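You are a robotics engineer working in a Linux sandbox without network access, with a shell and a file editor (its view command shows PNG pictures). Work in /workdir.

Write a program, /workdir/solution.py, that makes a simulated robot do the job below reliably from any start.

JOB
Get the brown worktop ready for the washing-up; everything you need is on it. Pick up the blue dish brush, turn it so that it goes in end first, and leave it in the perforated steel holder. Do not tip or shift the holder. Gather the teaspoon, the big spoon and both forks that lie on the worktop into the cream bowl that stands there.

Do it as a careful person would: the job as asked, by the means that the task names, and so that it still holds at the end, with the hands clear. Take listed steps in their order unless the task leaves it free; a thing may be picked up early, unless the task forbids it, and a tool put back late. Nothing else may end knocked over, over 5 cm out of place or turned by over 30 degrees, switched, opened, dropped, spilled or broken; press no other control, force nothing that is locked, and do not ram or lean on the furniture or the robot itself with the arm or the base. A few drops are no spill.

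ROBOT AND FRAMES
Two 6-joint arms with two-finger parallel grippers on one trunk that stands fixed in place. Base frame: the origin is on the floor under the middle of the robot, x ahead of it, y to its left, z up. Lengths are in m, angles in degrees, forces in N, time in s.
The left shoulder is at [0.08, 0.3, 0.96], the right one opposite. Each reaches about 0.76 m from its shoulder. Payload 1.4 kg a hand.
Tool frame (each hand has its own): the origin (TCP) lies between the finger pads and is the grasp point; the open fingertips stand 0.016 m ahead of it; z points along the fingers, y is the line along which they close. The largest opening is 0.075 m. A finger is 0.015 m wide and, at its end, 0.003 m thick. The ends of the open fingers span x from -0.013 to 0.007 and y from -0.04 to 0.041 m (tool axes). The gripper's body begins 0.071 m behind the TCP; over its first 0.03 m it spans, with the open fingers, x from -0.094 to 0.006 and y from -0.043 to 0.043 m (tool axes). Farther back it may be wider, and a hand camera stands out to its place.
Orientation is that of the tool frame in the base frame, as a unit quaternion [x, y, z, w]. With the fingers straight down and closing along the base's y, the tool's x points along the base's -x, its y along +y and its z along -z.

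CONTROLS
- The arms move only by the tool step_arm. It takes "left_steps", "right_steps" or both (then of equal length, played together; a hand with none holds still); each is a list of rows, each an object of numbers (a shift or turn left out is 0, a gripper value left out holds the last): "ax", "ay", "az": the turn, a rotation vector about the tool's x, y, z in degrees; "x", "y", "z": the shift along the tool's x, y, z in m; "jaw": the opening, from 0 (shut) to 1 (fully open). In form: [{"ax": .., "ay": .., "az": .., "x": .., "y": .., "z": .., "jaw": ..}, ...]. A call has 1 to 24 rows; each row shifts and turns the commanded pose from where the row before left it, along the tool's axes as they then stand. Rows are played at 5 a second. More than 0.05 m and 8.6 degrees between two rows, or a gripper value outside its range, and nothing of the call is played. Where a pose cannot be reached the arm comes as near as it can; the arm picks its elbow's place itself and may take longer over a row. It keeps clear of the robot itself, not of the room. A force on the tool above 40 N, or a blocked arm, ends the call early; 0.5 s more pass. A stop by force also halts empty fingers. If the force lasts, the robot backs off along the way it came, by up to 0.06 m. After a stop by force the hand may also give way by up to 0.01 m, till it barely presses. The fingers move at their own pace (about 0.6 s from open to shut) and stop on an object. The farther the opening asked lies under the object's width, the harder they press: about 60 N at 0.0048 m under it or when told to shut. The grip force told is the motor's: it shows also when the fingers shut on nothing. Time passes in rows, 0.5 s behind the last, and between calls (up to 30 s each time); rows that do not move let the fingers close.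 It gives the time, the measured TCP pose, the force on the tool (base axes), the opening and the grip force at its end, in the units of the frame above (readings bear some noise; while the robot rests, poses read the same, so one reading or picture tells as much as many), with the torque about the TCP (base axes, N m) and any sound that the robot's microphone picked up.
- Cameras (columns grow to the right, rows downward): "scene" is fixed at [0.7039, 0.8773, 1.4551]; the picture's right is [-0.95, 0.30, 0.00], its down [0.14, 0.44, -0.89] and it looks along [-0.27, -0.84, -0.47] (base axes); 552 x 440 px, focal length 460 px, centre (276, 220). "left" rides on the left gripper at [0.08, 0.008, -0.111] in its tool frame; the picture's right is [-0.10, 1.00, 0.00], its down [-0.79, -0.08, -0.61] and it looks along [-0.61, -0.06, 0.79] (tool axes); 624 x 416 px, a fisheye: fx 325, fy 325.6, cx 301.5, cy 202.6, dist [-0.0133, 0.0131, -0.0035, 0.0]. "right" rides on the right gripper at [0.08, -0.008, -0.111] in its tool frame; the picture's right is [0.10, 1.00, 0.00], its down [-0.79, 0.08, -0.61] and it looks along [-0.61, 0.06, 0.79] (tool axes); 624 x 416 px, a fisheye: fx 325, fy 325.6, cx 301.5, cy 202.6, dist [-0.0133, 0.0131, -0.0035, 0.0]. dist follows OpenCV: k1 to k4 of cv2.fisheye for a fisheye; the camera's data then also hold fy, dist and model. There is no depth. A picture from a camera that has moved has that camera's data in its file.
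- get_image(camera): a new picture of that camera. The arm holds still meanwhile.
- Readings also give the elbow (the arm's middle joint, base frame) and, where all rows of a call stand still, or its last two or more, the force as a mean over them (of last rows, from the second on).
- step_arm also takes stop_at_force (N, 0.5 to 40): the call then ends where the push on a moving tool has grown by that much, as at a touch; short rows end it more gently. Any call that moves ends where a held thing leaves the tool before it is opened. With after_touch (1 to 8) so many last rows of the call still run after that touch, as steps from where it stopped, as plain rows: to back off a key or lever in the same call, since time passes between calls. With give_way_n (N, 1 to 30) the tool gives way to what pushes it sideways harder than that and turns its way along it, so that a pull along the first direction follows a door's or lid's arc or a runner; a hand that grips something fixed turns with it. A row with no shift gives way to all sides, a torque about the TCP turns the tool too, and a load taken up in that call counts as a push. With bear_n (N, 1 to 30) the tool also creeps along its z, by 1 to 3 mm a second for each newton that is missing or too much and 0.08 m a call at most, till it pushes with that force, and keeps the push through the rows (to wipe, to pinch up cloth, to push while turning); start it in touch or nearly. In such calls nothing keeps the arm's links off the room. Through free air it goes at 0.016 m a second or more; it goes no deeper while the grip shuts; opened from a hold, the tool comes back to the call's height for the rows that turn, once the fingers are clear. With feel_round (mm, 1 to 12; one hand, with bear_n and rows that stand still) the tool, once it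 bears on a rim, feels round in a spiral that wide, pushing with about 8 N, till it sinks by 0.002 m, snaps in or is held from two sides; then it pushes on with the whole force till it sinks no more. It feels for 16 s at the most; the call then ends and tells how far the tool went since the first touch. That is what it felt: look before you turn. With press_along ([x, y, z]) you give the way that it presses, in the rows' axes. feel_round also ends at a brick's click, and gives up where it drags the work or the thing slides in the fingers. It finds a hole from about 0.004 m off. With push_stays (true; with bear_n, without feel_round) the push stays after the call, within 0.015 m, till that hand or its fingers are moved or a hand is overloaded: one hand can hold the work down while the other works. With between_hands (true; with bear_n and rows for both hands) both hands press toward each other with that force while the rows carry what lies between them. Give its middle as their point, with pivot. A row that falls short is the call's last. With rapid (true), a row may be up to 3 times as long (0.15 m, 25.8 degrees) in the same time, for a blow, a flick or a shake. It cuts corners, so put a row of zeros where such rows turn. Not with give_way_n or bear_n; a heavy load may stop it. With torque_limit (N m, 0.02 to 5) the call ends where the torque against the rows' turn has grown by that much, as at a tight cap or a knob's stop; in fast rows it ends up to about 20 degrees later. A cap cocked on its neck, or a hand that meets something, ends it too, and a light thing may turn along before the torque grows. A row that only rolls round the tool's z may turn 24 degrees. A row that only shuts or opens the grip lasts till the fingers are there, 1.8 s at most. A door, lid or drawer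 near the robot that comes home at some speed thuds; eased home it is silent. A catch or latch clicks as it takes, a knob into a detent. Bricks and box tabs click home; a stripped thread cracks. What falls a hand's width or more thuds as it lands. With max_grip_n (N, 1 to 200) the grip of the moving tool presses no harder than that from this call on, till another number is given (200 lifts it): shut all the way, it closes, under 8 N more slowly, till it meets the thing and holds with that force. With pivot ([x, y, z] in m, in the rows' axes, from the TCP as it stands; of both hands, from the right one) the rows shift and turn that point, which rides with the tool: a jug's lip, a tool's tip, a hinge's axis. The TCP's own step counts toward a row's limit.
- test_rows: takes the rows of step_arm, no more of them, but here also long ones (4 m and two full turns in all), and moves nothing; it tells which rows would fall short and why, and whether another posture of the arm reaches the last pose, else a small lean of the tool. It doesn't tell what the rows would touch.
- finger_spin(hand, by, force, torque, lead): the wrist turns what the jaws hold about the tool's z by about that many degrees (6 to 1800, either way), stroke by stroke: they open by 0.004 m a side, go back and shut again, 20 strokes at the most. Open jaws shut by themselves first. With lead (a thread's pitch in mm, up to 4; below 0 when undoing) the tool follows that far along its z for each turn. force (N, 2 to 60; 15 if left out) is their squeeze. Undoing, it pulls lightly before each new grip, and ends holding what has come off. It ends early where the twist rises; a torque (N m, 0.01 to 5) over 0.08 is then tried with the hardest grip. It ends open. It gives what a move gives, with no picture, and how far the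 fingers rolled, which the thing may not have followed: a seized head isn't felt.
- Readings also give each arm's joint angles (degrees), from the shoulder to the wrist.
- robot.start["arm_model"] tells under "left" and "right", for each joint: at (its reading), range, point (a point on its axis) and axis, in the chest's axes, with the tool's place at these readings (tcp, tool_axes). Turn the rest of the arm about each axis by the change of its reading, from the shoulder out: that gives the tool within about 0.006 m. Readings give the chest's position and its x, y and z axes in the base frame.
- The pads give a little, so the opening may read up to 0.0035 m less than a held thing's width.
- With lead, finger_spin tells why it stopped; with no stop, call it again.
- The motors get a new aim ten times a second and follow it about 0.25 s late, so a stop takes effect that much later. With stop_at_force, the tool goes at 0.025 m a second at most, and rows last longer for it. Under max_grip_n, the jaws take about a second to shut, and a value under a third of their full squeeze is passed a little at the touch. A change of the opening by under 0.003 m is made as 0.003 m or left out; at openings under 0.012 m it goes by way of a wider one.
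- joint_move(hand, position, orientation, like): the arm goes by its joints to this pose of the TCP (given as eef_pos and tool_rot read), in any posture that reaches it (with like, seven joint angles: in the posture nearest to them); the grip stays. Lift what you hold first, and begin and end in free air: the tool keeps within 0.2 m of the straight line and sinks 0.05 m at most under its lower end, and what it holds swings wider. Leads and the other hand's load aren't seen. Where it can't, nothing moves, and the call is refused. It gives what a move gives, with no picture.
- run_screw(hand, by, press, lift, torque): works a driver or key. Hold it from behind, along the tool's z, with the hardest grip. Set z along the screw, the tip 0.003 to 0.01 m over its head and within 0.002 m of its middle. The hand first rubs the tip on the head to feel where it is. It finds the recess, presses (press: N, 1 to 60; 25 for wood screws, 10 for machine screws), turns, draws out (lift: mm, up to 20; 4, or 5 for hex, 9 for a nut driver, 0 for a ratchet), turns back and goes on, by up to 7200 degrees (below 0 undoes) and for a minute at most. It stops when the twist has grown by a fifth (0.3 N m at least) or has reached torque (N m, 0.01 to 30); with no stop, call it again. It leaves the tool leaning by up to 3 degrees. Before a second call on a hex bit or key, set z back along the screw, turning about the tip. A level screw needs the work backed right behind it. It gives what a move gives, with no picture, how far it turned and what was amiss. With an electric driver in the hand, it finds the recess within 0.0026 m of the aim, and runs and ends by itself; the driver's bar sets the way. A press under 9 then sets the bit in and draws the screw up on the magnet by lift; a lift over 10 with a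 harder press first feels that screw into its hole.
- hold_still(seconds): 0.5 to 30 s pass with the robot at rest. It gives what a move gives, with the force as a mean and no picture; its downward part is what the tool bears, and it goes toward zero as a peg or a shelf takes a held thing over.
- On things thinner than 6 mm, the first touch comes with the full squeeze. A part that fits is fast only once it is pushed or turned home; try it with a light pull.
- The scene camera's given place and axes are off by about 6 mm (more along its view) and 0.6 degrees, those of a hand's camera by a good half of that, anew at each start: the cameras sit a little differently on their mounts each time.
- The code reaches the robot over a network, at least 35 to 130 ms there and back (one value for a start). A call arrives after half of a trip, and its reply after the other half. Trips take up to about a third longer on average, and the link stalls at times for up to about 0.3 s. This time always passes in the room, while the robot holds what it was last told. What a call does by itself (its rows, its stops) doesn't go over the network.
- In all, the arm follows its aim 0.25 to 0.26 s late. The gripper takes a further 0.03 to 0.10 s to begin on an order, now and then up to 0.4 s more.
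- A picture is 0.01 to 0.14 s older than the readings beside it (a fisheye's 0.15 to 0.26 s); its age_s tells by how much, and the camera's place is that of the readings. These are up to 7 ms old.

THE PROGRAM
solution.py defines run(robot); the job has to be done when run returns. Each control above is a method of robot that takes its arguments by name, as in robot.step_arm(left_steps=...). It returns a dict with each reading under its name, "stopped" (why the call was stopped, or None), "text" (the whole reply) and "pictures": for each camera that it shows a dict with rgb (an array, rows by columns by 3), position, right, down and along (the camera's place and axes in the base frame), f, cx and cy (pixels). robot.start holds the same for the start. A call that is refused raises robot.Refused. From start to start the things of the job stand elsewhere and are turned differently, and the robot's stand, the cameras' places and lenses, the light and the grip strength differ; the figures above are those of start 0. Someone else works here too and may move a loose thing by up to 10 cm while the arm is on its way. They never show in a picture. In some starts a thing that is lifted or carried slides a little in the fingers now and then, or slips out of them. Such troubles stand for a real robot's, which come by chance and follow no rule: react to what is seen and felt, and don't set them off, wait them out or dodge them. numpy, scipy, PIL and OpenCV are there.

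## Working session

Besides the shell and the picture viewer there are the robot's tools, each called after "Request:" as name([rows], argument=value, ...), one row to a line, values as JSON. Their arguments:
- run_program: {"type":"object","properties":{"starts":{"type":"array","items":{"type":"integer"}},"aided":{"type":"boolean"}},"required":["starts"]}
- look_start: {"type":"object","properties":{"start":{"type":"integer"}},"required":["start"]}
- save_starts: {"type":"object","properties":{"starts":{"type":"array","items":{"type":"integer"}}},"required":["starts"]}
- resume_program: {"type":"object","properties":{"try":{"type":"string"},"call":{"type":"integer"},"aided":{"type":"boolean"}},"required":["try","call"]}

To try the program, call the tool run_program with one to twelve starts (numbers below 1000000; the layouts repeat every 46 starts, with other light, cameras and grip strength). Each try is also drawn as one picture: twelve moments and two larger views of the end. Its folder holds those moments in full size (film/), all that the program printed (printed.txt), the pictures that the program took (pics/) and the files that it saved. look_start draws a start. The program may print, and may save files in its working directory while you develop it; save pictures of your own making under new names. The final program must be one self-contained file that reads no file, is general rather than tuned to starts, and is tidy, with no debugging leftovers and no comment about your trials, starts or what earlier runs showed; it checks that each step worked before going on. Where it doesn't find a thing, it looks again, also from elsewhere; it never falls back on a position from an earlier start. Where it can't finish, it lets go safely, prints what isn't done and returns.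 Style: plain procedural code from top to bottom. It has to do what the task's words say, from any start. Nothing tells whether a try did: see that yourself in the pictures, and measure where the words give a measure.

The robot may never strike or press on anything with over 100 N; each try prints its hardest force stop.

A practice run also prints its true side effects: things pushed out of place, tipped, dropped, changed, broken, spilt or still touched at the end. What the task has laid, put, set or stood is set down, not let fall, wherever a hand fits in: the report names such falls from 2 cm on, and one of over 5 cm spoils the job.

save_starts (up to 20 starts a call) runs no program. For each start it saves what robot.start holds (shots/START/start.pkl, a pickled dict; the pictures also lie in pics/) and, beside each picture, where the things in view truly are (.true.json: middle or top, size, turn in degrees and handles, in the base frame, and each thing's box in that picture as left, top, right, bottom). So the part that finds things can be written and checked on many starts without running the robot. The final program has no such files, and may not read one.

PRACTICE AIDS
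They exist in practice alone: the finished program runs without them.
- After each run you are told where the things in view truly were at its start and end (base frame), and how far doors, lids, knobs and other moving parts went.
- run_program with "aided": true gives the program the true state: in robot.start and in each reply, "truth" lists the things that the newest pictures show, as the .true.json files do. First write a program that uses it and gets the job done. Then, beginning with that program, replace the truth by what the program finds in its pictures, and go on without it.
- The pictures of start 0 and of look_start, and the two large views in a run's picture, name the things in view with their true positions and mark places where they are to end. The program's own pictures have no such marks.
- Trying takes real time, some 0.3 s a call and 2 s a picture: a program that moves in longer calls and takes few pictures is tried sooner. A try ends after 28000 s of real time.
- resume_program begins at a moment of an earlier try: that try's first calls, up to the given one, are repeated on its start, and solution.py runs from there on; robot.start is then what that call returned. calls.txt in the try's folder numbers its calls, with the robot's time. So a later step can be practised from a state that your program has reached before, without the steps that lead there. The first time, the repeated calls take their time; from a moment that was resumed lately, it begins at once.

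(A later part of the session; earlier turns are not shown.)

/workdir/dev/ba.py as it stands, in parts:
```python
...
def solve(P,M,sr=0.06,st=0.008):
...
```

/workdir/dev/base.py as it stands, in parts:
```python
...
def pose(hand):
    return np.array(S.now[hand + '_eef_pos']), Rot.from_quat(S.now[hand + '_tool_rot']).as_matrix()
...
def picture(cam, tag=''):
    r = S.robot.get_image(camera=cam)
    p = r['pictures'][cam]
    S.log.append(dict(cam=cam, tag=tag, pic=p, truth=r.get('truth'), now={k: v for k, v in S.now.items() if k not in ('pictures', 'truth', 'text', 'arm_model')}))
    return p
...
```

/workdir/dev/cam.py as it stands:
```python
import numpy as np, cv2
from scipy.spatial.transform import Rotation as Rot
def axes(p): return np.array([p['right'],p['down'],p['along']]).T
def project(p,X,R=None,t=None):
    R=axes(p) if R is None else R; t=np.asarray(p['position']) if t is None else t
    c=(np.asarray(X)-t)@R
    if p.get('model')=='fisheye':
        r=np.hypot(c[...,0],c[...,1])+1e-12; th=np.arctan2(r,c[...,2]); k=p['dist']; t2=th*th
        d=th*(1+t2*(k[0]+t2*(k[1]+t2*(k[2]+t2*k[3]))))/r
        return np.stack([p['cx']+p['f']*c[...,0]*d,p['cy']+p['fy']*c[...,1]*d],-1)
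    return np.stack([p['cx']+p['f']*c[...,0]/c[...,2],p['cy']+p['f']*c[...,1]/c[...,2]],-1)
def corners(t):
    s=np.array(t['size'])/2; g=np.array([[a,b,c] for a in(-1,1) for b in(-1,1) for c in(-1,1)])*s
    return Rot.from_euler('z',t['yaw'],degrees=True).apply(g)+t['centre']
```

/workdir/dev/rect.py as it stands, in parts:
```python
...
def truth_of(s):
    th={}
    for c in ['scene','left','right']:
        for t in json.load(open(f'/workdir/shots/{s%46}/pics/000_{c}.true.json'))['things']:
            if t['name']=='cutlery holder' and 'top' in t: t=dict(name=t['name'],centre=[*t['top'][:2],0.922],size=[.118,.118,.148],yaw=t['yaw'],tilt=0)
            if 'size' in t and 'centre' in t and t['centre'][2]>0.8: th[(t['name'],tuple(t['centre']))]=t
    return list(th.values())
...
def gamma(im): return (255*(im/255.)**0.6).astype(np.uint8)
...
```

View /workdir/view/a.png

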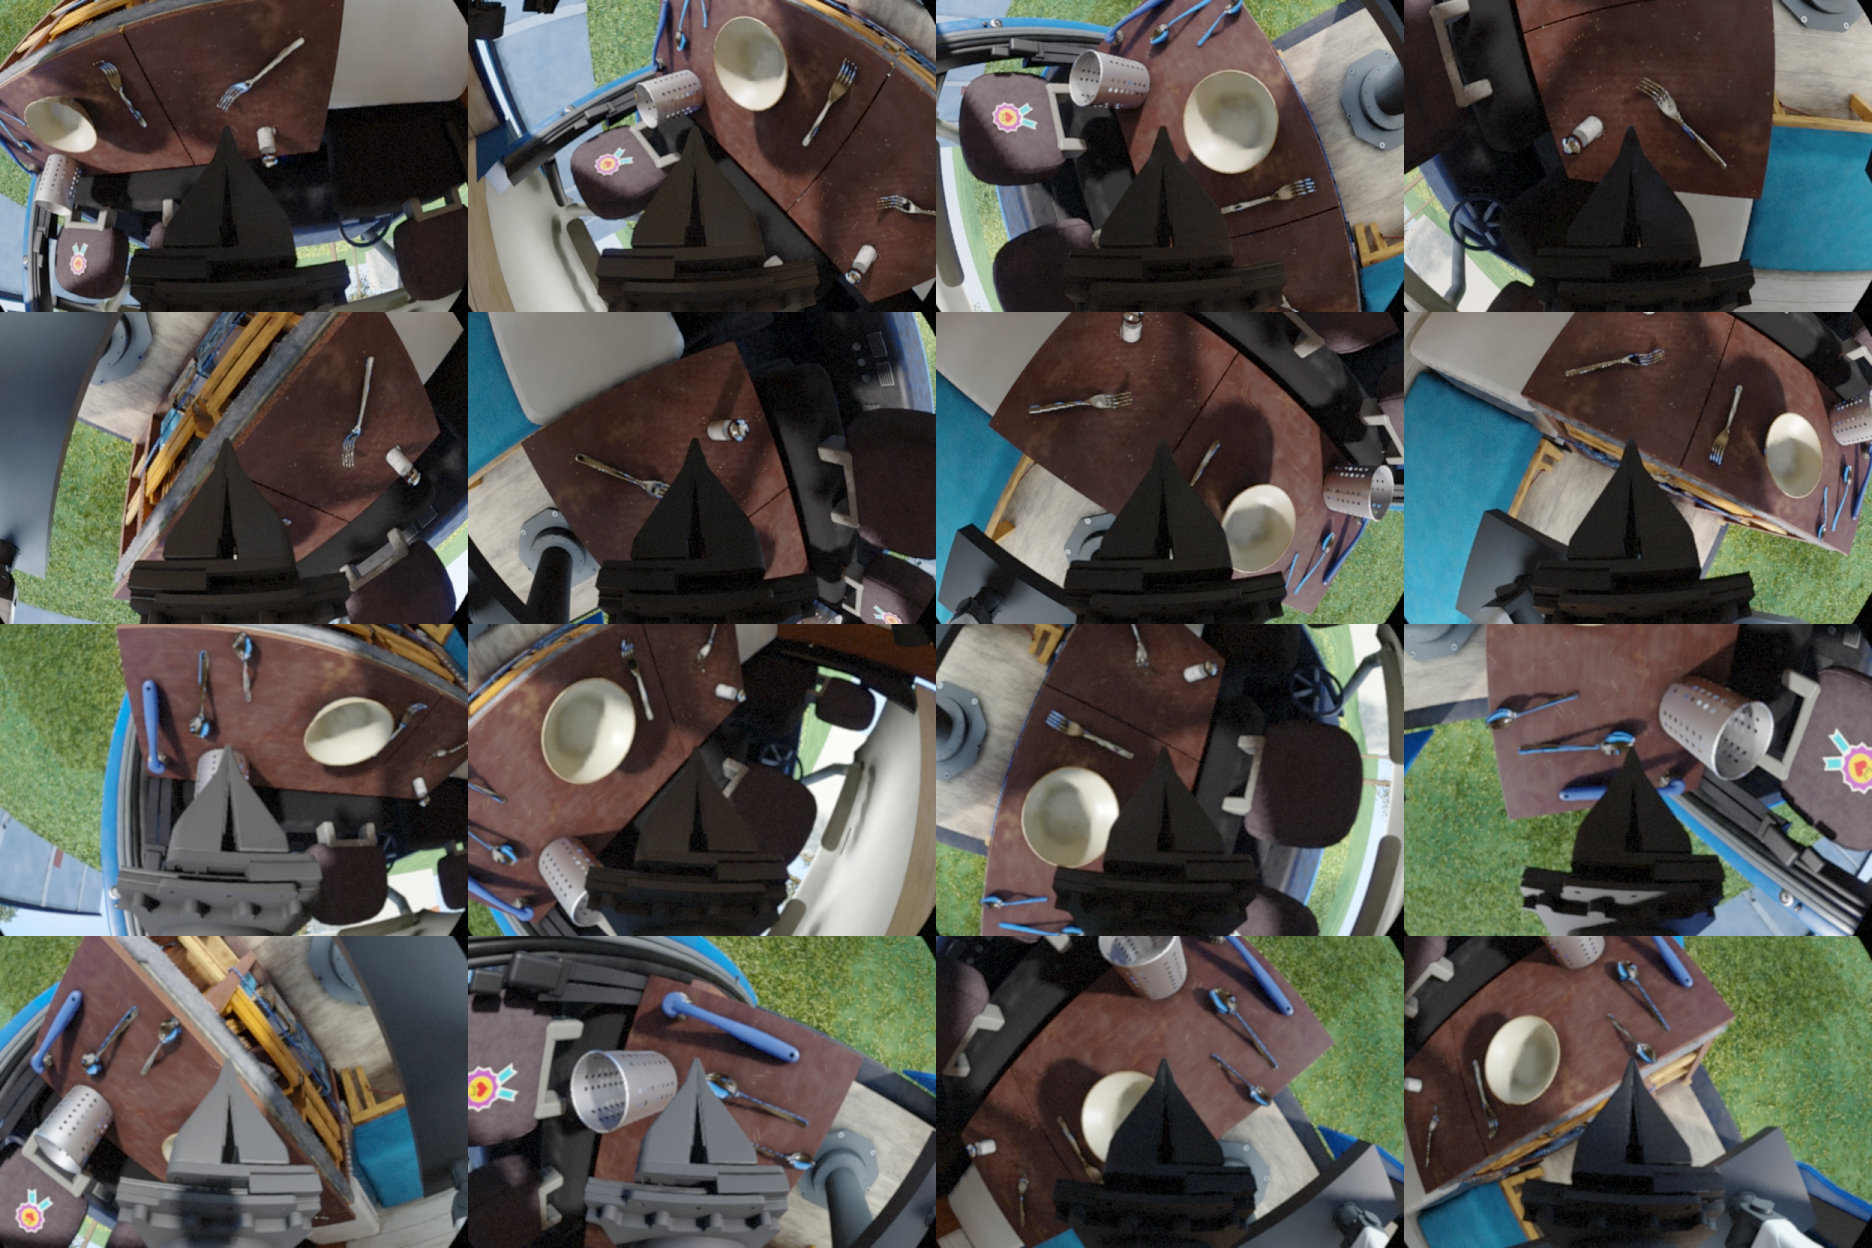

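```bash
mkdir -p /workdir/src && cd /workdir/src && cat > a_arm.py <<'E'
"""Stand the dish brush in the steel holder, then gather the cutlery into the bowl.

The arms read their own pose some degrees off, so the program first looks round with both hand
cameras and works out those errors from the pictures. It then finds the things by fitting their
outlines to the pictures, and looks again before every grasp and every release.
"""
from types import SimpleNamespace

import cv2
import numpy as np
from scipy.spatial.transform import Rotation

# ---------------------------------------------------------------- the arms

SHOULDER_Y = {"left": 0.3, "right": -0.3}
UPPER_ARM, FOREARM, FOREARM_RISE = 0.264, np.hypot(0.245, 0.06), np.arctan2(0.06, 0.245)
WRIST_LINK = 0.074
WRIST_TO_TCP = np.array([0.044, 0.0, 0.1663])
JOINT_LOW = np.radians([-100, -88, 22, -88, -88, -118])
JOINT_HIGH = np.radians([100, 118, 175, 88, 88, 118])
HOME = np.radians([0, 26.6, 93.2, 60, 0, 0])
FINGERS_DOWN = np.diag([-1.0, 1.0, -1.0])
FULL_GAP = 0.075
UP = np.array([0.0, 0.0, 1.0])

# An arm's errors: joint offsets (6), sag of four joints, shift of the arm (3),
# turn (3) and shift (3) of the camera on its mount.
ERROR_USUAL = np.r_[np.zeros(6), np.radians([0.7, 0.5, 0.55, -1.0]), np.zeros(9)]
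ERROR_SPREAD = np.r_[0.005, 0.015, 0.015, 0.04, 0.04, 0.06, [0.006] * 4, [0.005] * 3, [0.006] * 3, [0.003] * 3]


def turn(axis, angle):
    """Rotation matrices about the x, y or z axis."""
    i = "xyz".index(axis)
    j, k = (i + 1) % 3, (i + 2) % 3
    R = np.zeros(np.shape(angle) + (3, 3))
    R[..., i, i] = 1
    R[..., j, j] = R[..., k, k] = np.cos(angle)
    R[..., k, j] = np.sin(angle)
    R[..., j, k] = -np.sin(angle)
    return R


def rotation(vector):
    vector = np.asarray(vector, float)
    return Rotation.from_rotvec(vector.reshape(-1, 3)).as_matrix().reshape(vector.shape + (3,))


def apply(R, v):
    return (R @ np.asarray(v)[..., None])[..., 0]


def unit(v):
    return v / (np.linalg.norm(v, axis=-1, keepdims=True) + 1e-12)


def forward(hand, q):
    """Tool pose for the joint angles q."""
    fore = q[..., 1] + q[..., 2] - np.pi / 2 - FOREARM_RISE
    pitch = q[..., 1] + q[..., 2] + q[..., 3] - np.pi
    out = 0.02 + UPPER_ARM * np.sin(q[..., 1]) + FOREARM * np.cos(fore) - WRIST_LINK * np.sin(pitch)
    rise = UPPER_ARM * np.cos(q[..., 1]) - FOREARM * np.sin(fore) - WRIST_LINK * np.cos(pitch)
    wrist = np.stack([0.06 + out * np.cos(q[..., 0]), SHOULDER_Y[hand] + out * np.sin(q[..., 0]), 0.96 + rise], -1)
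    R = turn("z", q[..., 0]) @ turn("y", pitch) @ turn("x", q[..., 4]) @ FINGERS_DOWN @ turn("z", q[..., 5])
    return wrist + R @ WRIST_TO_TCP, R


def inverse(hand, p, R):
    """Joint angles for a tool pose. Out of reach, the elbow angle falls below its limit."""
    wrist = p - R @ WRIST_TO_TCP - [0.06, SHOULDER_Y[hand], 0.96]
    swing = np.arctan2(wrist[..., 1], wrist[..., 0])
    M = turn("z", -swing) @ R
    pitch = np.arctan2(-M[..., 0, 2], -M[..., 2, 2])
    out = np.hypot(wrist[..., 0], wrist[..., 1]) - 0.02 + WRIST_LINK * np.sin(pitch)
    rise = wrist[..., 2] + WRIST_LINK * np.cos(pitch)
    cosine = (out ** 2 + rise ** 2 - UPPER_ARM ** 2 - FOREARM ** 2) / (2 * UPPER_ARM * FOREARM)
    bend = np.arccos(np.clip(cosine, -1, 1))
    shoulder = np.arctan2(out, rise) - np.arctan2(FOREARM * np.sin(bend), UPPER_ARM + FOREARM * np.cos(bend))
    elbow = bend + FOREARM_RISE - 3 * np.maximum(cosine - 1, 0)
    return np.stack([swing, shoulder, elbow, pitch + np.pi - shoulder - elbow,
                     np.arcsin(np.clip(M[..., 1, 2], -1, 1)), np.arctan2(M[..., 1, 0], M[..., 1, 1])], -1)


def joint_error(q, error):
    """By how much the joints truly stand off their readings q."""
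    fore = q[..., 1] + q[..., 2] - np.pi / 2 - FOREARM_RISE
    pitch = q[..., 1] + q[..., 2] + q[..., 3] - np.pi
    wrist = -np.sin(pitch) * (0.5 + 0.5 * np.cos(q[..., 4]))
    elbow = 0.4 * wrist + 0.7 * np.cos(fore)
    load = np.stack([0 * fore, 0.5 * elbow + 0.7 * np.sin(q[..., 1]), elbow, wrist,
                     np.cos(pitch) * np.sin(q[..., 4]), 0 * fore], -1)
    return error[:6] + load * np.r_[0, error[6:10], 0]


def arm_shift(hand, error):
    return error[10:13] + forward(hand, HOME)[0] - forward(hand, HOME + error[:6])[0]


def true_pose(hand, q, error):
    """Where the tool truly is when the joints read q."""
    p, R = forward(hand, q + joint_error(q, error))
    return p + arm_shift(hand, error), R


def joints_for(hand, p, R, error):
    """What the joints have to read for the tool to be truly at this pose."""
    q = inverse(hand, p - arm_shift(hand, error), R)
    return q - joint_error(q - error[:6], error)


E
cat > b_cam.py <<'E'
# ---------------------------------------------------------------- pictures and the arms' errors

TABLE_Z = 0.848


def pixels(view, local):
    """Where points given in the camera's axes show in its fisheye picture."""
    off_axis = np.hypot(local[..., 0], local[..., 1]) + 1e-9
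    angle = np.arctan2(off_axis, local[..., 2])
    scale = angle * np.polyval(view.lens, angle * angle) / off_axis
    return local[..., :2] * scale[..., None] * view.focus + view.centre


def sight_lines(view, uv):
    """The directions, in the camera's axes, in which these pixels look."""
    flat = (uv - view.centre) / view.focus
    angle = bent = np.linalg.norm(flat, axis=1)
    for _ in range(5):
        angle = bent / np.polyval(view.lens, angle * angle)
    return np.c_[unit(flat) * np.sin(angle)[:, None], np.cos(angle)]


def read_off(view, image, points):
    """The values of one of a view's images at points of the room; NaN where they don't show."""
    uv = pixels(view, (points - view.place) @ view.axes).astype(np.float32)
    rows = uv.reshape(len(uv), -1, 2)
    return cv2.remap(image, rows, None, cv2.INTER_LINEAR, borderValue=(np.nan,) * 4).reshape(uv.shape[:-1])


def make_view(hand, picture, reading):
    p = np.array(reading[hand + "_eef_pos"])
    R = Rotation.from_quat(reading[hand + "_tool_rot"]).as_matrix()
    view = SimpleNamespace(
        hand=hand, q=inverse(hand, p, R), rgb=picture["rgb"],
        mount_axes=R.T @ np.transpose([picture["right"], picture["down"], picture["along"]]),
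        mount_place=R.T @ (picture["position"] - p), lens=np.r_[picture["dist"][::-1], 1],
        focus=np.array([picture["f"], picture["fy"]]), centre=np.array([picture["cx"], picture["cy"]]))
    view.open = outside_gripper(view, reading[hand + "_finger_gap"])
    grey = cv2.cvtColor(np.uint8(255 * (view.rgb / 255) ** 0.6), cv2.COLOR_RGB2GRAY)
    spots, looks = cv2.SIFT_create(1500, contrastThreshold=0.015).detectAndCompute(grey, np.uint8(view.open))
    looks = looks if len(spots) else np.zeros((0, 128), np.float32)
    view.spots = sight_lines(view, np.reshape([spot.pt for spot in spots], (-1, 2)))
    view.looks = np.sqrt(looks / (looks.sum(1, keepdims=True) + 1e-9))
    return view


def outside_gripper(view, gap):
    m = np.full(view.rgb.shape[:2], 1, np.uint8)
    if gap < 0.01:
        cv2.fillPoly(m, [np.int32([[300, 140], [405, 280], [485, 330], [485, 416], [140, 416], [140, 300], [200, 280]])], 0)
    else:
        cv2.fillPoly(m, [np.int32([[200, 150], [420, 150], [560, 300], [560, 416], [60, 416], [60, 300]])], 0)
    return m > 0


def camera_poses(views, errors):
    axes, places = np.zeros((len(views), 3, 3)), np.zeros((len(views), 3))
    for hand, error in errors.items():
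        own = [i for i, view in enumerate(views) if view.hand == hand]
        if own:
            p, R = true_pose(hand, np.array([views[i].q for i in own]), error)
            axes[own] = R @ rotation(error[13:16]) @ [views[i].mount_axes for i in own]
            places[own] = p + apply(R, np.array([views[i].mount_place for i in own]) + error[16:19])
    return axes, places


def skew(a, b, base):
    """The angle by which the sight lines a and b of two cameras, base apart, miss each other."""
    across_a, across_b = np.cross(unit(base), a), np.cross(unit(base), b)
    return (across_a * b).sum(-1) / np.sqrt((across_a ** 2).sum(-1) + (across_b ** 2).sum(-1) + 1e-6)


def add_view(job, view):
    """Keep a view, with the spots that it shares with the earlier ones."""
    (view.axes,), (view.place,) = camera_poses([view], job.errors)
    for i, other in enumerate(job.views):
        if min(len(view.spots), len(other.spots)) < 10 or np.linalg.norm(view.place - other.place) < 0.03:
            continue
        alike = other.looks @ view.looks.T
        best = alike.argmax(1)
        second, first = np.partition(alike, -2, axis=1)[:, -2:].T
        sure = (1 - first < 0.64 * (1 - second)) & (alike.argmax(0)[best] == np.arange(len(best)))
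        a, b = other.spots[sure], view.spots[best[sure]]
        fits = np.abs(skew(a @ other.axes.T, b @ view.axes.T, view.place - other.place)) < 0.15
        if fits.sum() >= 10:
            job.matches += [(i, len(job.views), *pair) for pair in zip(a[fits], b[fits])][:60]
    job.views.append(view)


def calibrate(job, tolerances):
    """Find the arms' errors that make the sight lines to the shared spots meet, and meet at the
    worktop's height for those on the worktop. Gives the share of spots that agree."""
    first, second, spot_a, spot_b = map(np.array, zip(*job.matches))
    usual, spread = np.tile(ERROR_USUAL, 2), np.tile(ERROR_SPREAD, 2)

    def misses(x):
        axes, places = camera_poses(job.views, dict(zip(SHOULDER_Y, x.reshape(2, -1))))
        a, b = apply(axes[first], spot_a), apply(axes[second], spot_b)
        base, normal = places[second] - places[first], np.cross(a, b)
        spots = places[first] + a * ((np.cross(base, b) * normal).sum(1) / (normal ** 2).sum(1))[:, None]
        return skew(a, b, base), spots, np.linalg.norm(normal, axis=1)

    x = np.concatenate(list(job.errors.values()))
    for tolerance in tolerances:
        miss, spots, parallax = misses(x)
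        on_top = ((np.abs(miss) < 0.003) & (parallax > 0.2) & (tolerance < 0.004)
                  & (np.abs(spots - [0.56, 0.1, TABLE_Z]) < [0.22, 0.6, 0.02]).all(1))

        def residuals(x):
            miss, spots, _ = misses(x)
            return np.r_[miss, (spots[on_top, 2] - TABLE_Z) * 0.5] / tolerance

        r = residuals(x)
        J = np.transpose([(residuals(x + d) - r) / 1e-4 for d in np.diag(spread) * 1e-4])
        weighted = J.T / (1 + r ** 2) ** 2
        x = x - spread * np.linalg.solve(weighted @ J + np.eye(len(x)), weighted @ r + (x - usual) / spread)
    job.errors = dict(zip(SHOULDER_Y, x.reshape(2, -1)))
    for view, axes, place in zip(job.views, *camera_poses(job.views, job.errors)):
        view.axes, view.place = axes, place
    job.dbg = misses(x)
    return np.mean(np.abs(misses(x)[0]) < 0.003)


E
cat > /workdir/dev/lib.py <<'E'
import sys, glob, time, pickle, json, os
sys.path.insert(0,'/workdir/dev')
from rect import load, truth_of, gamma
exec(compile(''.join(open(f).read() for f in sorted(glob.glob('/workdir/src/*.py'))),'/workdir/dev/_all.py','exec'))
open('/workdir/dev/_all.py','w').write(''.join(open(f).read() for f in sorted(glob.glob('/workdir/src/*.py'))))
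np.set_printoptions(precision=2,suppress=True,linewidth=190)
RUNS=sorted(os.path.basename(d) for d in glob.glob('/workdir/runs/008_*'))
def show(ims,cols,name='a',scale=1):
    ims=list(ims)
    while len(ims)%cols: ims.append(ims[0]*0)
    m=np.vstack([np.hstack(ims[i:i+cols]) for i in range(0,len(ims),cols)])
    if scale!=1: m=cv2.resize(m,None,fx=scale,fy=scale,interpolation=cv2.INTER_AREA if scale<1 else cv2.INTER_CUBIC)
    cv2.imwrite(f'/workdir/view/{name}.png',m[...,::-1] if m.ndim==3 else m)
E
cat > /workdir/dev/t_cal.py <<'E'
from lib import *
for run in (sys.argv[1:] or RUNS):
    L=load(run); t=time.time()
    job=SimpleNamespace(views=[],matches=[],errors={h:ERROR_USUAL.copy() for h in SHOULDER_Y})
    for e in L:
        if e['cam']!='scene': add_view(job,make_view(e['cam'],e['pic'],e['now']))
    t1=time.time()
    s=calibrate(job,[.05,.03,.02,.01,.01,.005,.005,.003,.003,.002,.002,.002])
    miss,P,par=job.dbg; ok=(np.abs(miss)<.002)&(par>.2)&(np.abs(P-[.56,.1,TABLE_Z])<[.22,.6,.02]).all(1)
    print(run,len(job.matches),f'{s:.2f} t {t1-t:.1f} {time.time()-t1:.1f}','table pts',ok.sum(),np.percentile(P[ok,2]-TABLE_Z,[10,25,50,75,90])*1e3)
    for h,y in job.errors.items(): print('   ',np.degrees(y[:6]).round(1),np.degrees(y[6:10]).round(1),(y[10:13]*1e3).round(),np.degrees(y[13:16]).round(1),(y[16:]*1e3).round(1))
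    pickle.dump(job.errors,open(f'/workdir/runs/{run}/err.pkl','wb'))
E
cd /workdir/dev && python3 t_cal.py
```

```text
008_start46 2415 0.55 t 3.5 0.5 table pts 322 [-8.51 -4.   -0.27  6.9  14.16]
    [ 0.5  0.4  0.   2.6 -2.6  4.8] [ 0.4  0.3  0.3 -0.5] [-1.  1.  3.] [-0.1  0.1  0.1] [ 0.6 -0.9  2.5]
    [-0.5 -0.4 -0.   3.4  0.3 -1.2] [ 0.9  0.2 -0.2 -0.7] [ 1. -1.  6.] [-0.1 -0.   0. ] [ 5.6 -2.  -6. ]
008_start47 1343 0.57 t 2.5 0.4 table pts 167 [-7.26 -3.83 -0.61  4.82 14.44]
    [-0.   0.8 -0.7  0.8 -0.3 -1.7] [ 0.4  0.2  0.1 -0.6] [0. 1. 4.] [-0.4  0.4 -0.1] [-1.3  4.1 -0.7]
    [ 0.   0.1  0.   2.4 -0.5  1.1] [ 0.5  0.4  0.7 -0.8] [-0. -1.  2.] [-0.4  0.3 -0. ] [ 2.4  1.7 -3.5]
008_start49 2280 0.51 t 2.4 0.5 table pts 153 [-9.44 -3.97  1.88  9.17 13.45]
    [ 0.3  0.3  0.2  5.  -1.  -0.8] [0.7 0.5 0.9 0.1] [-2. -1. -2.] [-0.5 -0.2 -0. ] [ 3.   0.2 -3.4]
    [-0.4 -0.2 -0.6  1.6  1.4  2. ] [ 0.6  0.2  0.4 -0.6] [ 2.  1. -0.] [ 0.1 -0.1  0.1] [ 3.4 -2.6 -2.2]
008_start54 2132 0.55 t 2.8 0.5 table pts 208 [-6.62 -3.27  0.15  4.09 14.78]
    [ 0.3 -0.2 -0.4  3.2  0.1  1.5] [ 0.6  0.1  0.3 -0.5] [-2. -0.  3.] [ 0.1 -0.2  0. ] [ 2.1 -0.  -6.9]
    [-0.4 -0.4 -0.2  0.   1.6  4. ] [ 0.4  0.3  0.3 -0.3] [2. 0. 1.] [-0.1 -0.3  0. ] [1.1 0.3 2.9]
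008_start55 2525 0.61 t 2.4 0.6 table pts 584 [-3.88 -1.67  0.19  1.86  6.14]
    [ 0.7 -1.   0.2  0.3 -1.5 -3.1] [ 1.   0.5  0.1 -0.2] [-3. -3.  3.] [ 0.5  0.1 -0.1] [-2.1  3.4  1.8]
    [-0.8 -1.3 -0.2 -0.8  3.4 -0.9] [ 0.6  0.4  0.4 -0.5] [ 3.  3. -1.] [-0.1 -0.5 -0. ] [-2.9  1.7  3.7]
008_start58 2731 0.57 t 2.5 0.6 table pts 427 [-4.74 -2.41  0.09  2.55  8.99]
    [ 0.1 -0.5  0.  -1.8 -0.1  0.8] [ 0.9  0.1  0.2 -0.3] [-0. -1.  2.] [ 0.2 -0.4  0. ] [ 0.2  0.  -2.3]
    [-0.1 -0.8  0.5 -0.4  0.3 -2.7] [ 0.8  0.  -0.3 -0.2] [0. 1. 1.] [-0.  -0.3  0.1] [-3.6 -4.3  4.9]
008_start59 2082 0.55 t 2.4 0.5 table pts 237 [-9.15 -5.25 -0.91  2.27 10.81]
    [ 0.4  0.7 -0.6  2.7 -2.  -2.1] [ 0.4  0.4  0.3 -0.5] [-1.  1.  4.] [-0.   0.1  0. ] [ 2.1 -0.6 -2.3]
    [-0.4 -0.5  0.3  3.5  1.2 -6.5] [ 0.6  0.5  0.2 -0.4] [ 1. -1.  6.] [ 0.1 -0.3 -0. ] [ 2.4 -1.7 -0.9]
008_start64 2153 0.50 t 2.8 0.5 table pts 213 [-7.26 -4.63 -0.11  5.37 13.54]
    [0.  0.3 0.2 2.  2.  1.2] [ 0.4  0.4  0.5 -0.4] [-3.  1.  2.] [-0.1 -0.1 -0. ] [ 4.9  0.9 -0.6]
    [-0.1 -0.1  0.   5.6 -0.6 -0.6] [ 0.6  0.2  0.6 -0.3] [ 3. -1.  3.] [ 0.1 -0.1  0. ] [ 1.5 -1.   2.9]
008_start68 2036 0.52 t 2.4 0.5 table pts 153 [-4.76 -2.33  0.01  6.16 12.36]
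    [ 0.1 -0.4 -0.5 -0.2  0.2 -0.4] [ 0.9  0.   0.2 -0.4] [ 0. -1.  2.] [ 0.1 -0.4  0. ] [-0.  -1.6 -3.7]
    [-0.1 -0.3 -0.   1.  -0.9  2.7] [ 0.6  0.3  0.1 -0.3] [-0.  1.  2.] [ 0.1 -0.5 -0. ] [-3.1  1.9  6.4]
008_start69 2433 0.53 t 2.7 0.6 table pts 272 [-8.51 -4.14 -0.69  2.57 10.44]
    [-0.   0.3  0.1  1.5  1.3 -0.7] [ 0.4  0.4  0.4 -0.6] [-4. -0.  5.] [-0.1 -0.  -0. ] [ 2.3  1.4 -2.1]
    [-0.1 -1.  -0.5  2.7  1.7  2.3] [ 0.8  0.3 -0.1 -0.2] [4. 0. 5.] [ 0.2 -0.5  0.1] [ 5.  -1.6  1.3]
008_start76 2032 0.61 t 2.4 0.5 table pts 252 [-5.92 -3.21 -0.46  1.49  4.85]
    [ 0.1 -0.6  0.  -1.5  2.   1.5] [ 1.   0.3  0.2 -0.4] [-1.  1.  5.] [-0.2  0.   0. ] [ 0.9  0.1 -3.5]
    [-0.1 -1.3  0.7 -2.5  1.1 -2.4] [ 1.   0.2 -0.1 -0.6] [ 1. -1.  7.] [ 0.  -0.1  0. ] [-0.3 -2.4  1.8]
008_start77 2634 0.56 t 3.0 0.7 table pts 353 [-5.   -3.02 -0.48  3.03  7.53]
    [ 0.6 -0.6  0.6 -0.6 -2.5  2.6] [ 0.5  0.2  0.2 -0.4] [1. 1. 4.] [-0.1  0.   0. ] [ 0.8 -0.4 -2.4]
    [-0.6 -0.5 -0.2  0.9  0.5 -2.7] [ 0.8 -0.  -0.1 -0.5] [-1. -1.  6.] [ 0.2 -0.4  0.1] [ 5.6 -3.9  1.3]
```

```bash
cd /workdir/dev && cat >> lib.py <<'E'
def job_of(run,cache=True):
    f=f'/workdir/runs/{run}/job.pkl'
    L=load(run)
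    job=SimpleNamespace(views=[],matches=[],errors={h:ERROR_USUAL.copy() for h in SHOULDER_Y})
    if cache and os.path.exists(f): return pickle.load(open(f,'rb'))
    for e in L:
        if e['cam']!='scene': add_view(job,make_view(e['cam'],e['pic'],e['now']))
    calibrate(job,[.05,.03,.02,.01,.01,.005,.005,.003,.003,.002,.002,.002])
    pickle.dump(job,open(f,'wb')); return job
def grid(z,res=.00133,x0=.3,x1=.85,y0=-.6,y1=.65):
    X,Y=np.meshgrid(np.arange(x1,x0,-res),np.arange(y1,y0,-res),indexing='ij'); return np.stack([X,Y,z+0*X],-1)
def corners(t):
    s=np.array(t['size'])/2; g=np.array([[a,b,c] for a in(-1,1) for b in(-1,1) for c in(-1,1)])*s
    return Rotation.from_euler('z',t['yaw'],degrees=True).apply(g)+t['centre']
def boxes(im,th,res=.00133):
    for t in th:
        c=corners(t)[[0,2,6,4]]; u=np.c_[(0.65-c[:,1])/res,(0.85-c[:,0])/res]
        cv2.polylines(im,[np.int32(u*16)],True,(0,255,0),1,cv2.LINE_AA,4)
    return im
def ch(view,img,G): return np.stack([read_off(view,np.where(view.open,img[...,k],np.nan).astype(np.float32),G) for k in range(img.shape[2])],-1)
E
cat > t_mos.py <<'E'
from lib import *
import warnings; warnings.simplefilter('ignore')
ims=[]; G=grid(.855)
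for run in sys.argv[1:]:
    job=job_of(run); th=truth_of(int(run.split('start')[1]))
    miss=job.dbg[0]; print(run,np.histogram(np.abs(miss),[0,.001,.002,.003,.005,.008,.012,.02,.04,.1,1])[0])
    for h in SHOULDER_Y:
        im=gamma(np.nan_to_num(np.nanmedian([ch(v,v.rgb,G) for v in job.views if v.hand==h],0)))
        ims.append(boxes(im,th))
show(ims,2)
E
python3 t_mos.py 008_start46 008_start49 008_start55
```

```text
008_start46 [693 396 230 237 150  83  98 114 247 167]
008_start49 [511 378 273 264 161  92 100 120 227 154]
008_start55 [839 444 252 198 128  64  77 138 237 148]
```

View /workdir/view/a.png

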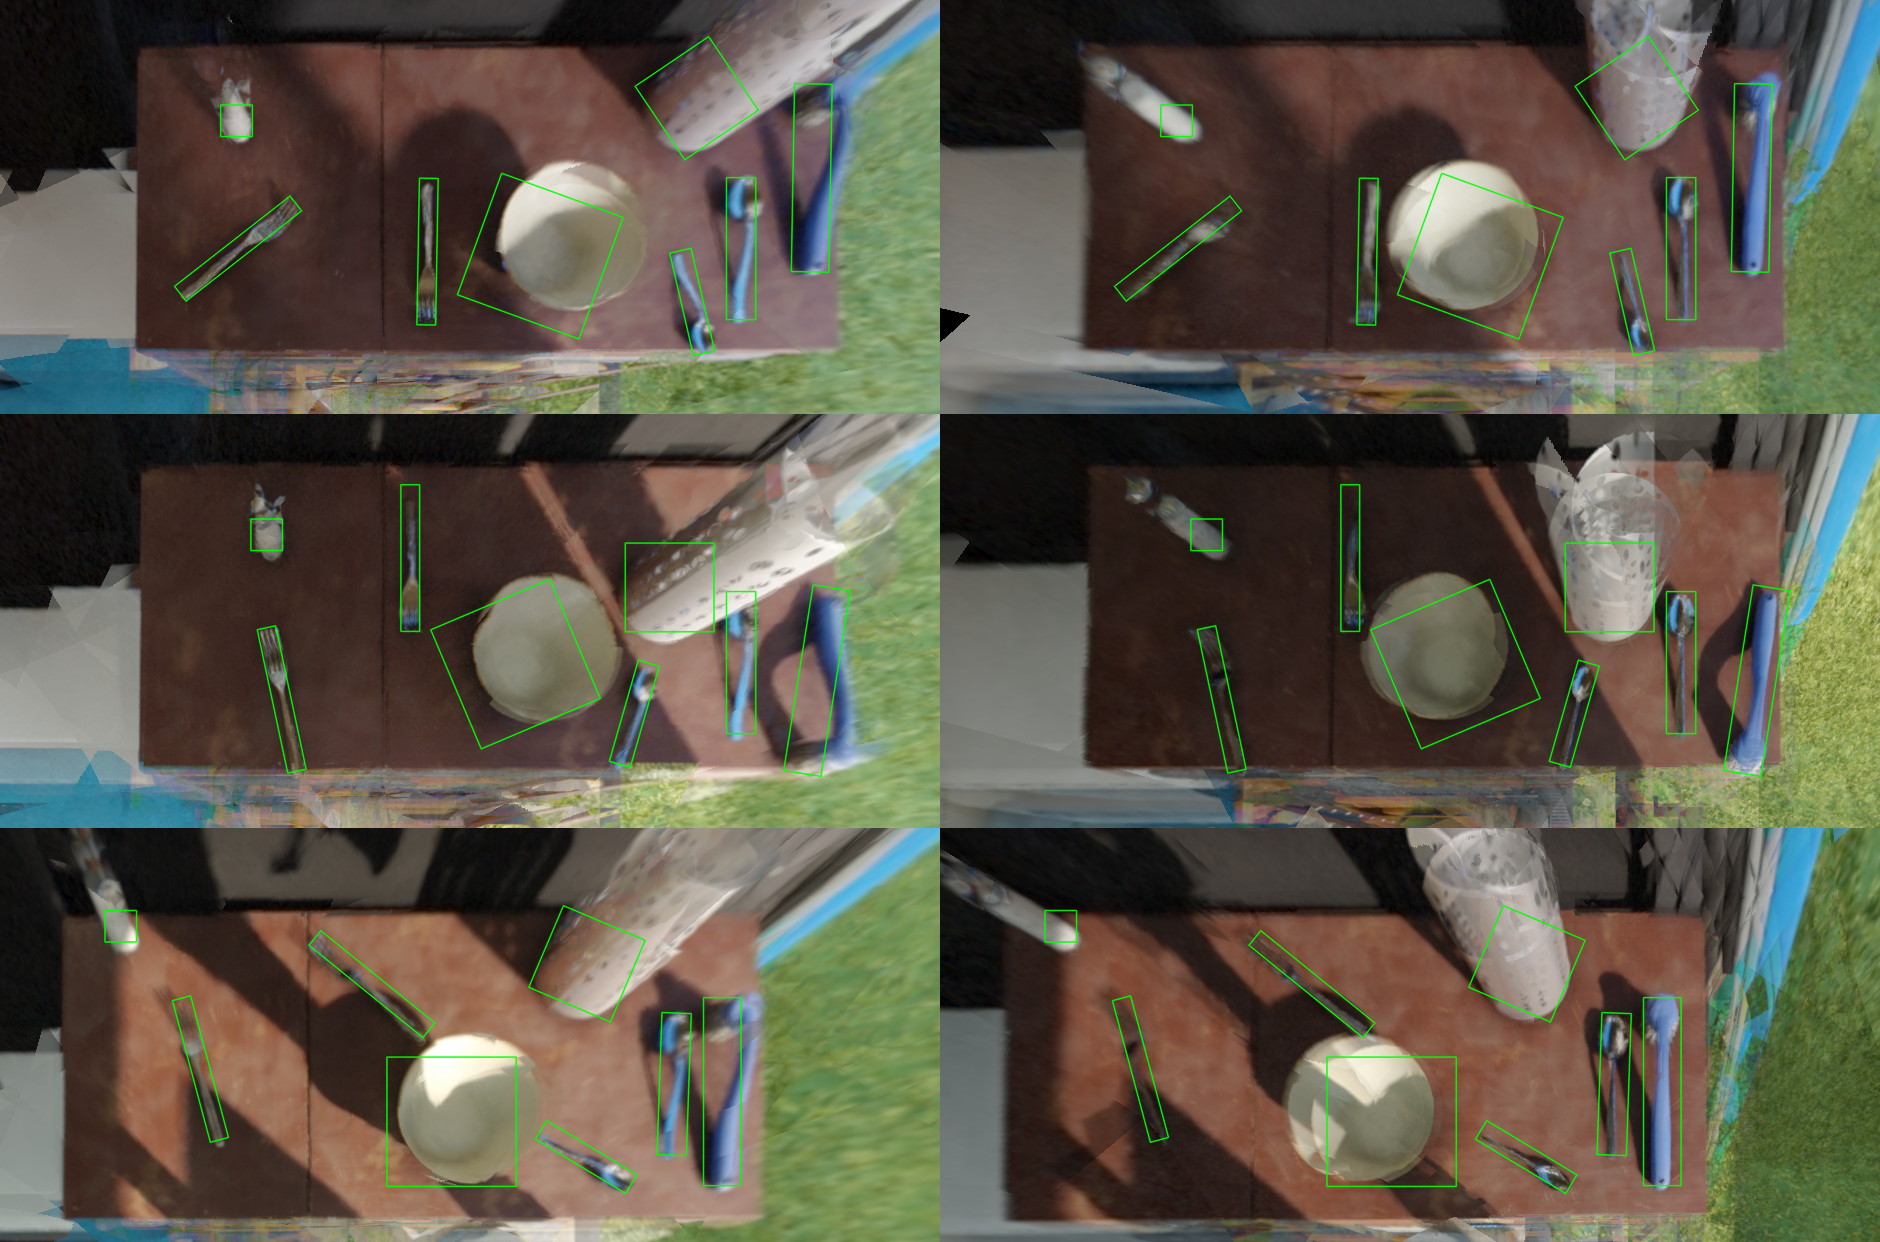

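```bash
cd /workdir/dev && cat > t_cue.py <<'E'
from lib import *
import warnings; warnings.simplefilter('ignore')
ims=[]; G=grid(.856,res=.002)
def loc(a,k=31):
    b=np.uint8(np.clip(np.nan_to_num(a,nan=np.nanmedian(a))*128+128,0,255)); return a-(cv2.medianBlur(b,k)-128.)/128
for run in RUNS[int(sys.argv[1]):int(sys.argv[2])]:
    job=job_of(run); A=[];B=[];W=[]
    for v in job.views:
        f=cv2.GaussianBlur(v.rgb.astype(np.float32),(0,0),.7)
        c=np.log((f[...,1]+10)/(f[...,0]+10)); l=np.log(f.mean(2)+10)
        g=ch(v,np.stack([c,l],-1),G); A.append(loc(g[...,0])); B.append(loc((g[...,1]-4)/2)*2)
        d=G-v.place; W.append(np.where(np.isnan(g[...,0]),0,(-d[...,2]/np.linalg.norm(d,axis=-1)**3)**1.5))
    A,B,W=map(np.nan_to_num,(A,B,W)); 
    a=(np.clip(A,-.2,.3)*W).sum(0)/(W.sum(0)+1e-9); b=(np.clip(B,-.7,.7)*W).sum(0)/(W.sum(0)+1e-9); s=np.sqrt(np.maximum((np.clip(B,-.7,.7)**2*W).sum(0)/(W.sum(0)+1e-9)-b*b,0))
    ims+=[np.uint8(np.clip(a*700+60,0,255)),np.uint8(np.clip(np.abs(b)*400,0,255)),np.uint8(np.clip(s*600,0,255))]
show(ims,3)
E
python3 t_cue.py 0 6
```

```text
(no output)
```

View /workdir/view/a.png

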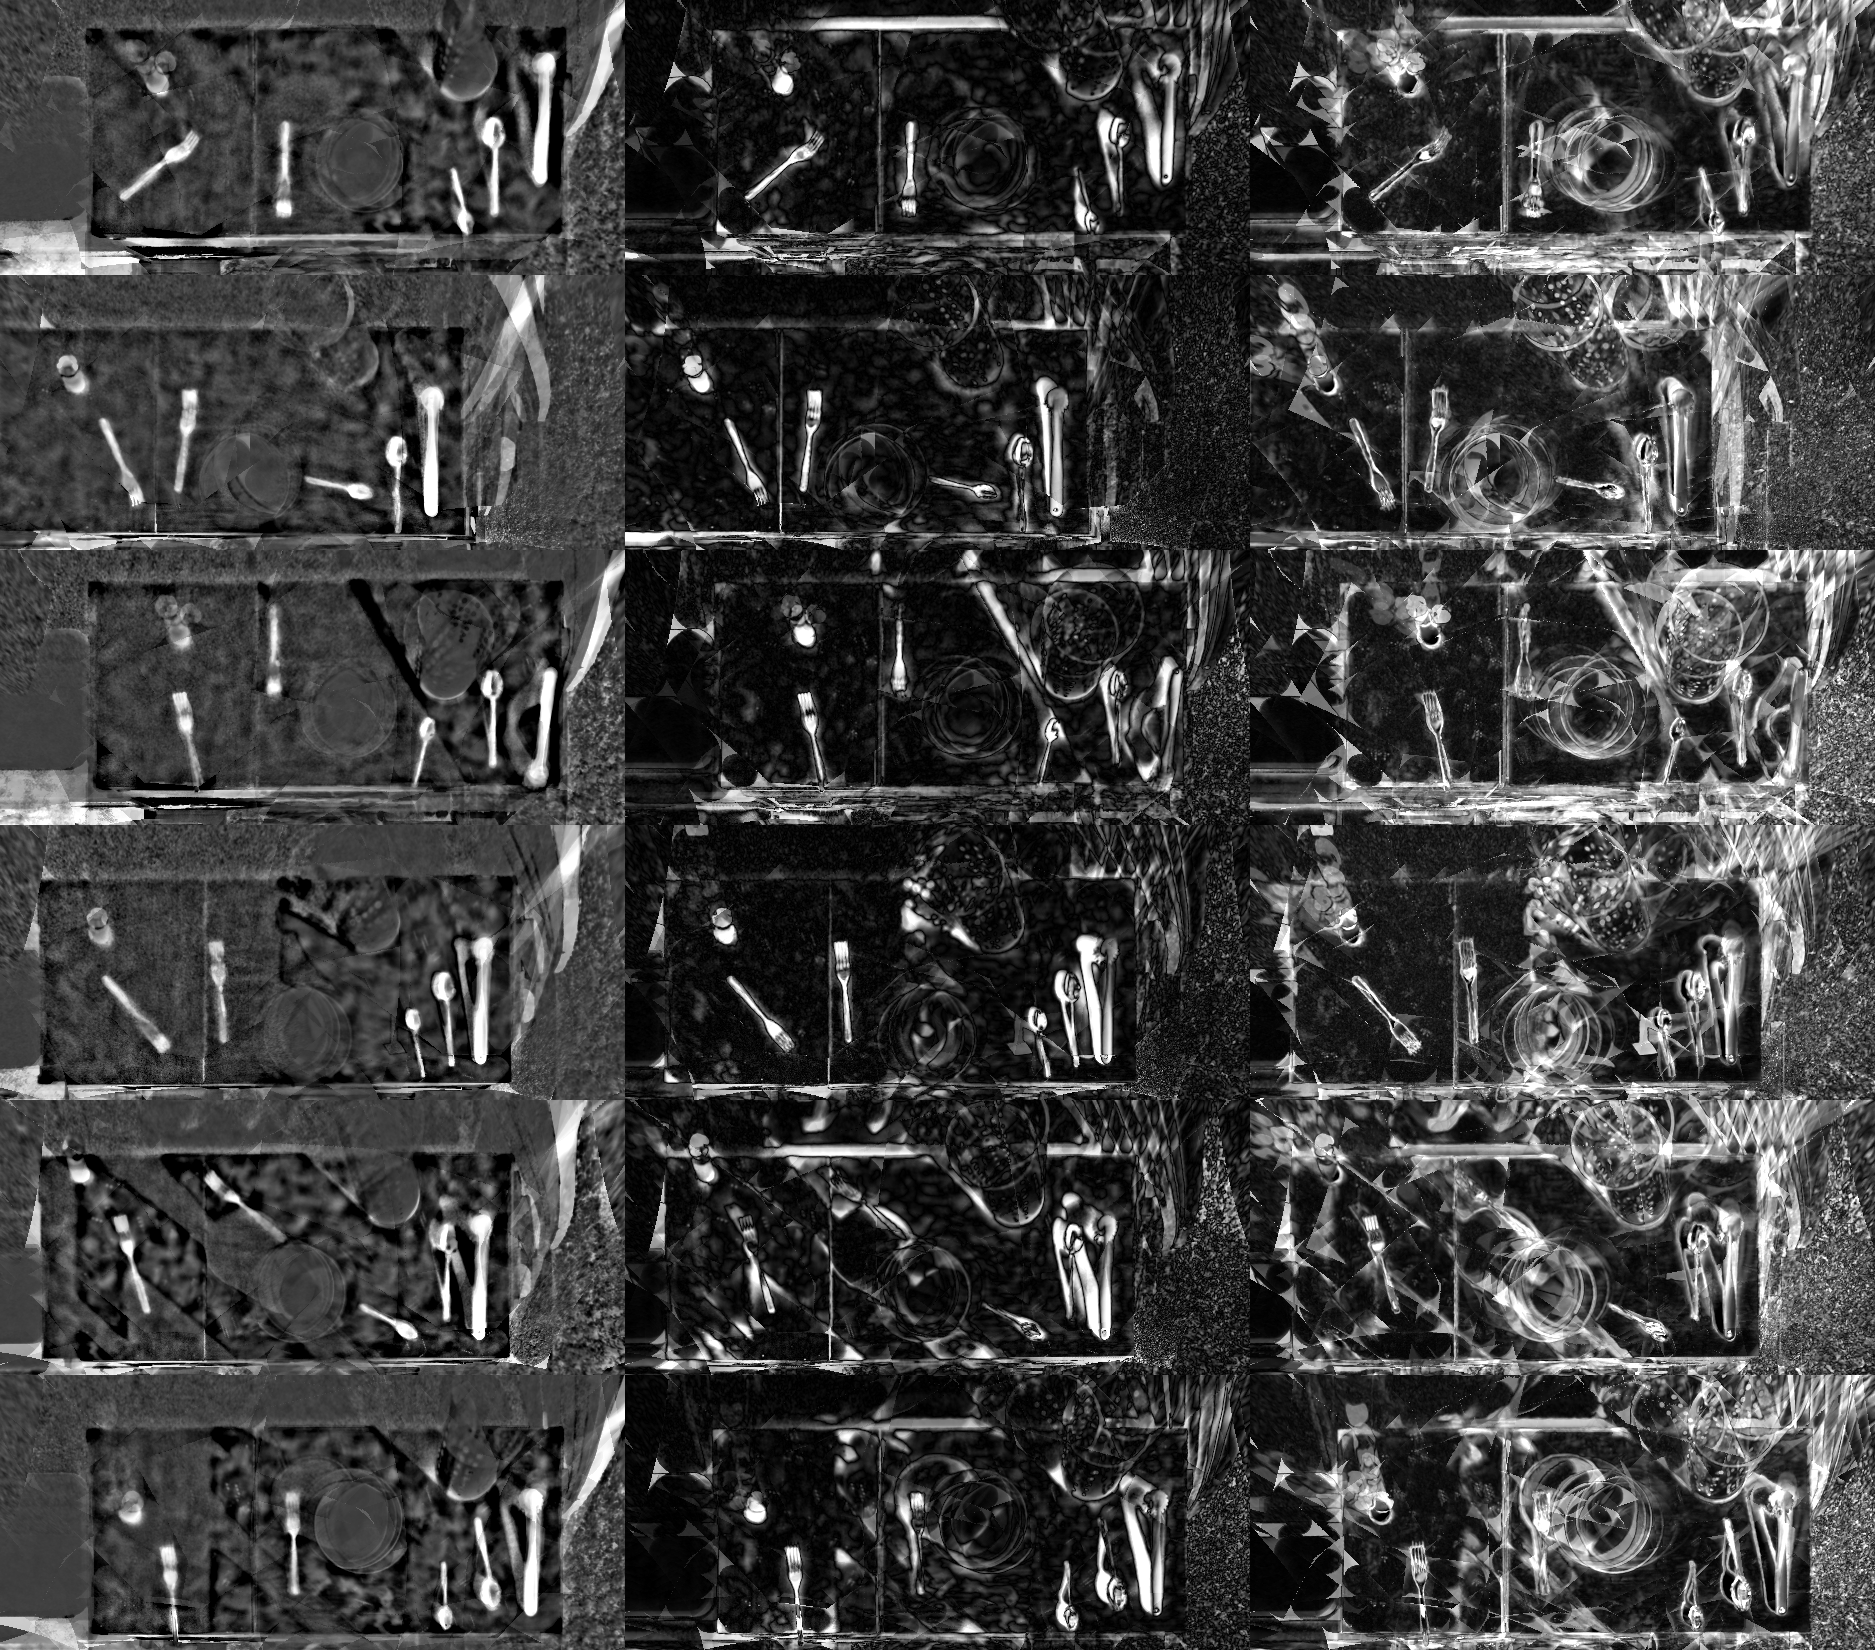

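```bash
cd /workdir/dev && cat > t_mask.py <<'E'
from lib import *
ims=[]
for h in SHOULDER_Y:
  for sel in (lambda i:i==0, lambda i:i>0):
    st=[]
    for run in RUNS:
        job=job_of(run); V=[v for v in job.views if v.hand==h]; st+=[v.rgb.max(2) for i,v in enumerate(V) if sel(i)]
    im=np.percentile(st,75,axis=0); im=cv2.cvtColor(gamma(im),cv2.COLOR_GRAY2RGB); v=V[0]
    gap=.075 if sel(0) else 0
    for sgn in(-1,1):
        F=np.array([[.008,gap/2-.001,.018],[.008,gap/2+.005,.018],[.007,gap/2+.016,-.015],[.007,gap/2+.027,-.045],[.007,gap/2+.022,-.07],[.007,gap/2-.004,-.07]])*[1,sgn,1]
        cv2.polylines(im,[np.int32(pixels(v,(F-v.mount_place)@v.mount_axes))],True,(0,255,0))
    F=np.array([[.008,y,-.062] for y in np.linspace(-.052,.052,9)]+[[.02,.06,-.11],[.02,-.06,-.11]])
    cv2.polylines(im,[np.int32(pixels(v,(F-v.mount_place)@v.mount_axes))],True,(255,0,0))
    ims.append(im)
show(ims,2,scale=1.4)
E
python3 t_mask.py
```

```text
(no output)
```

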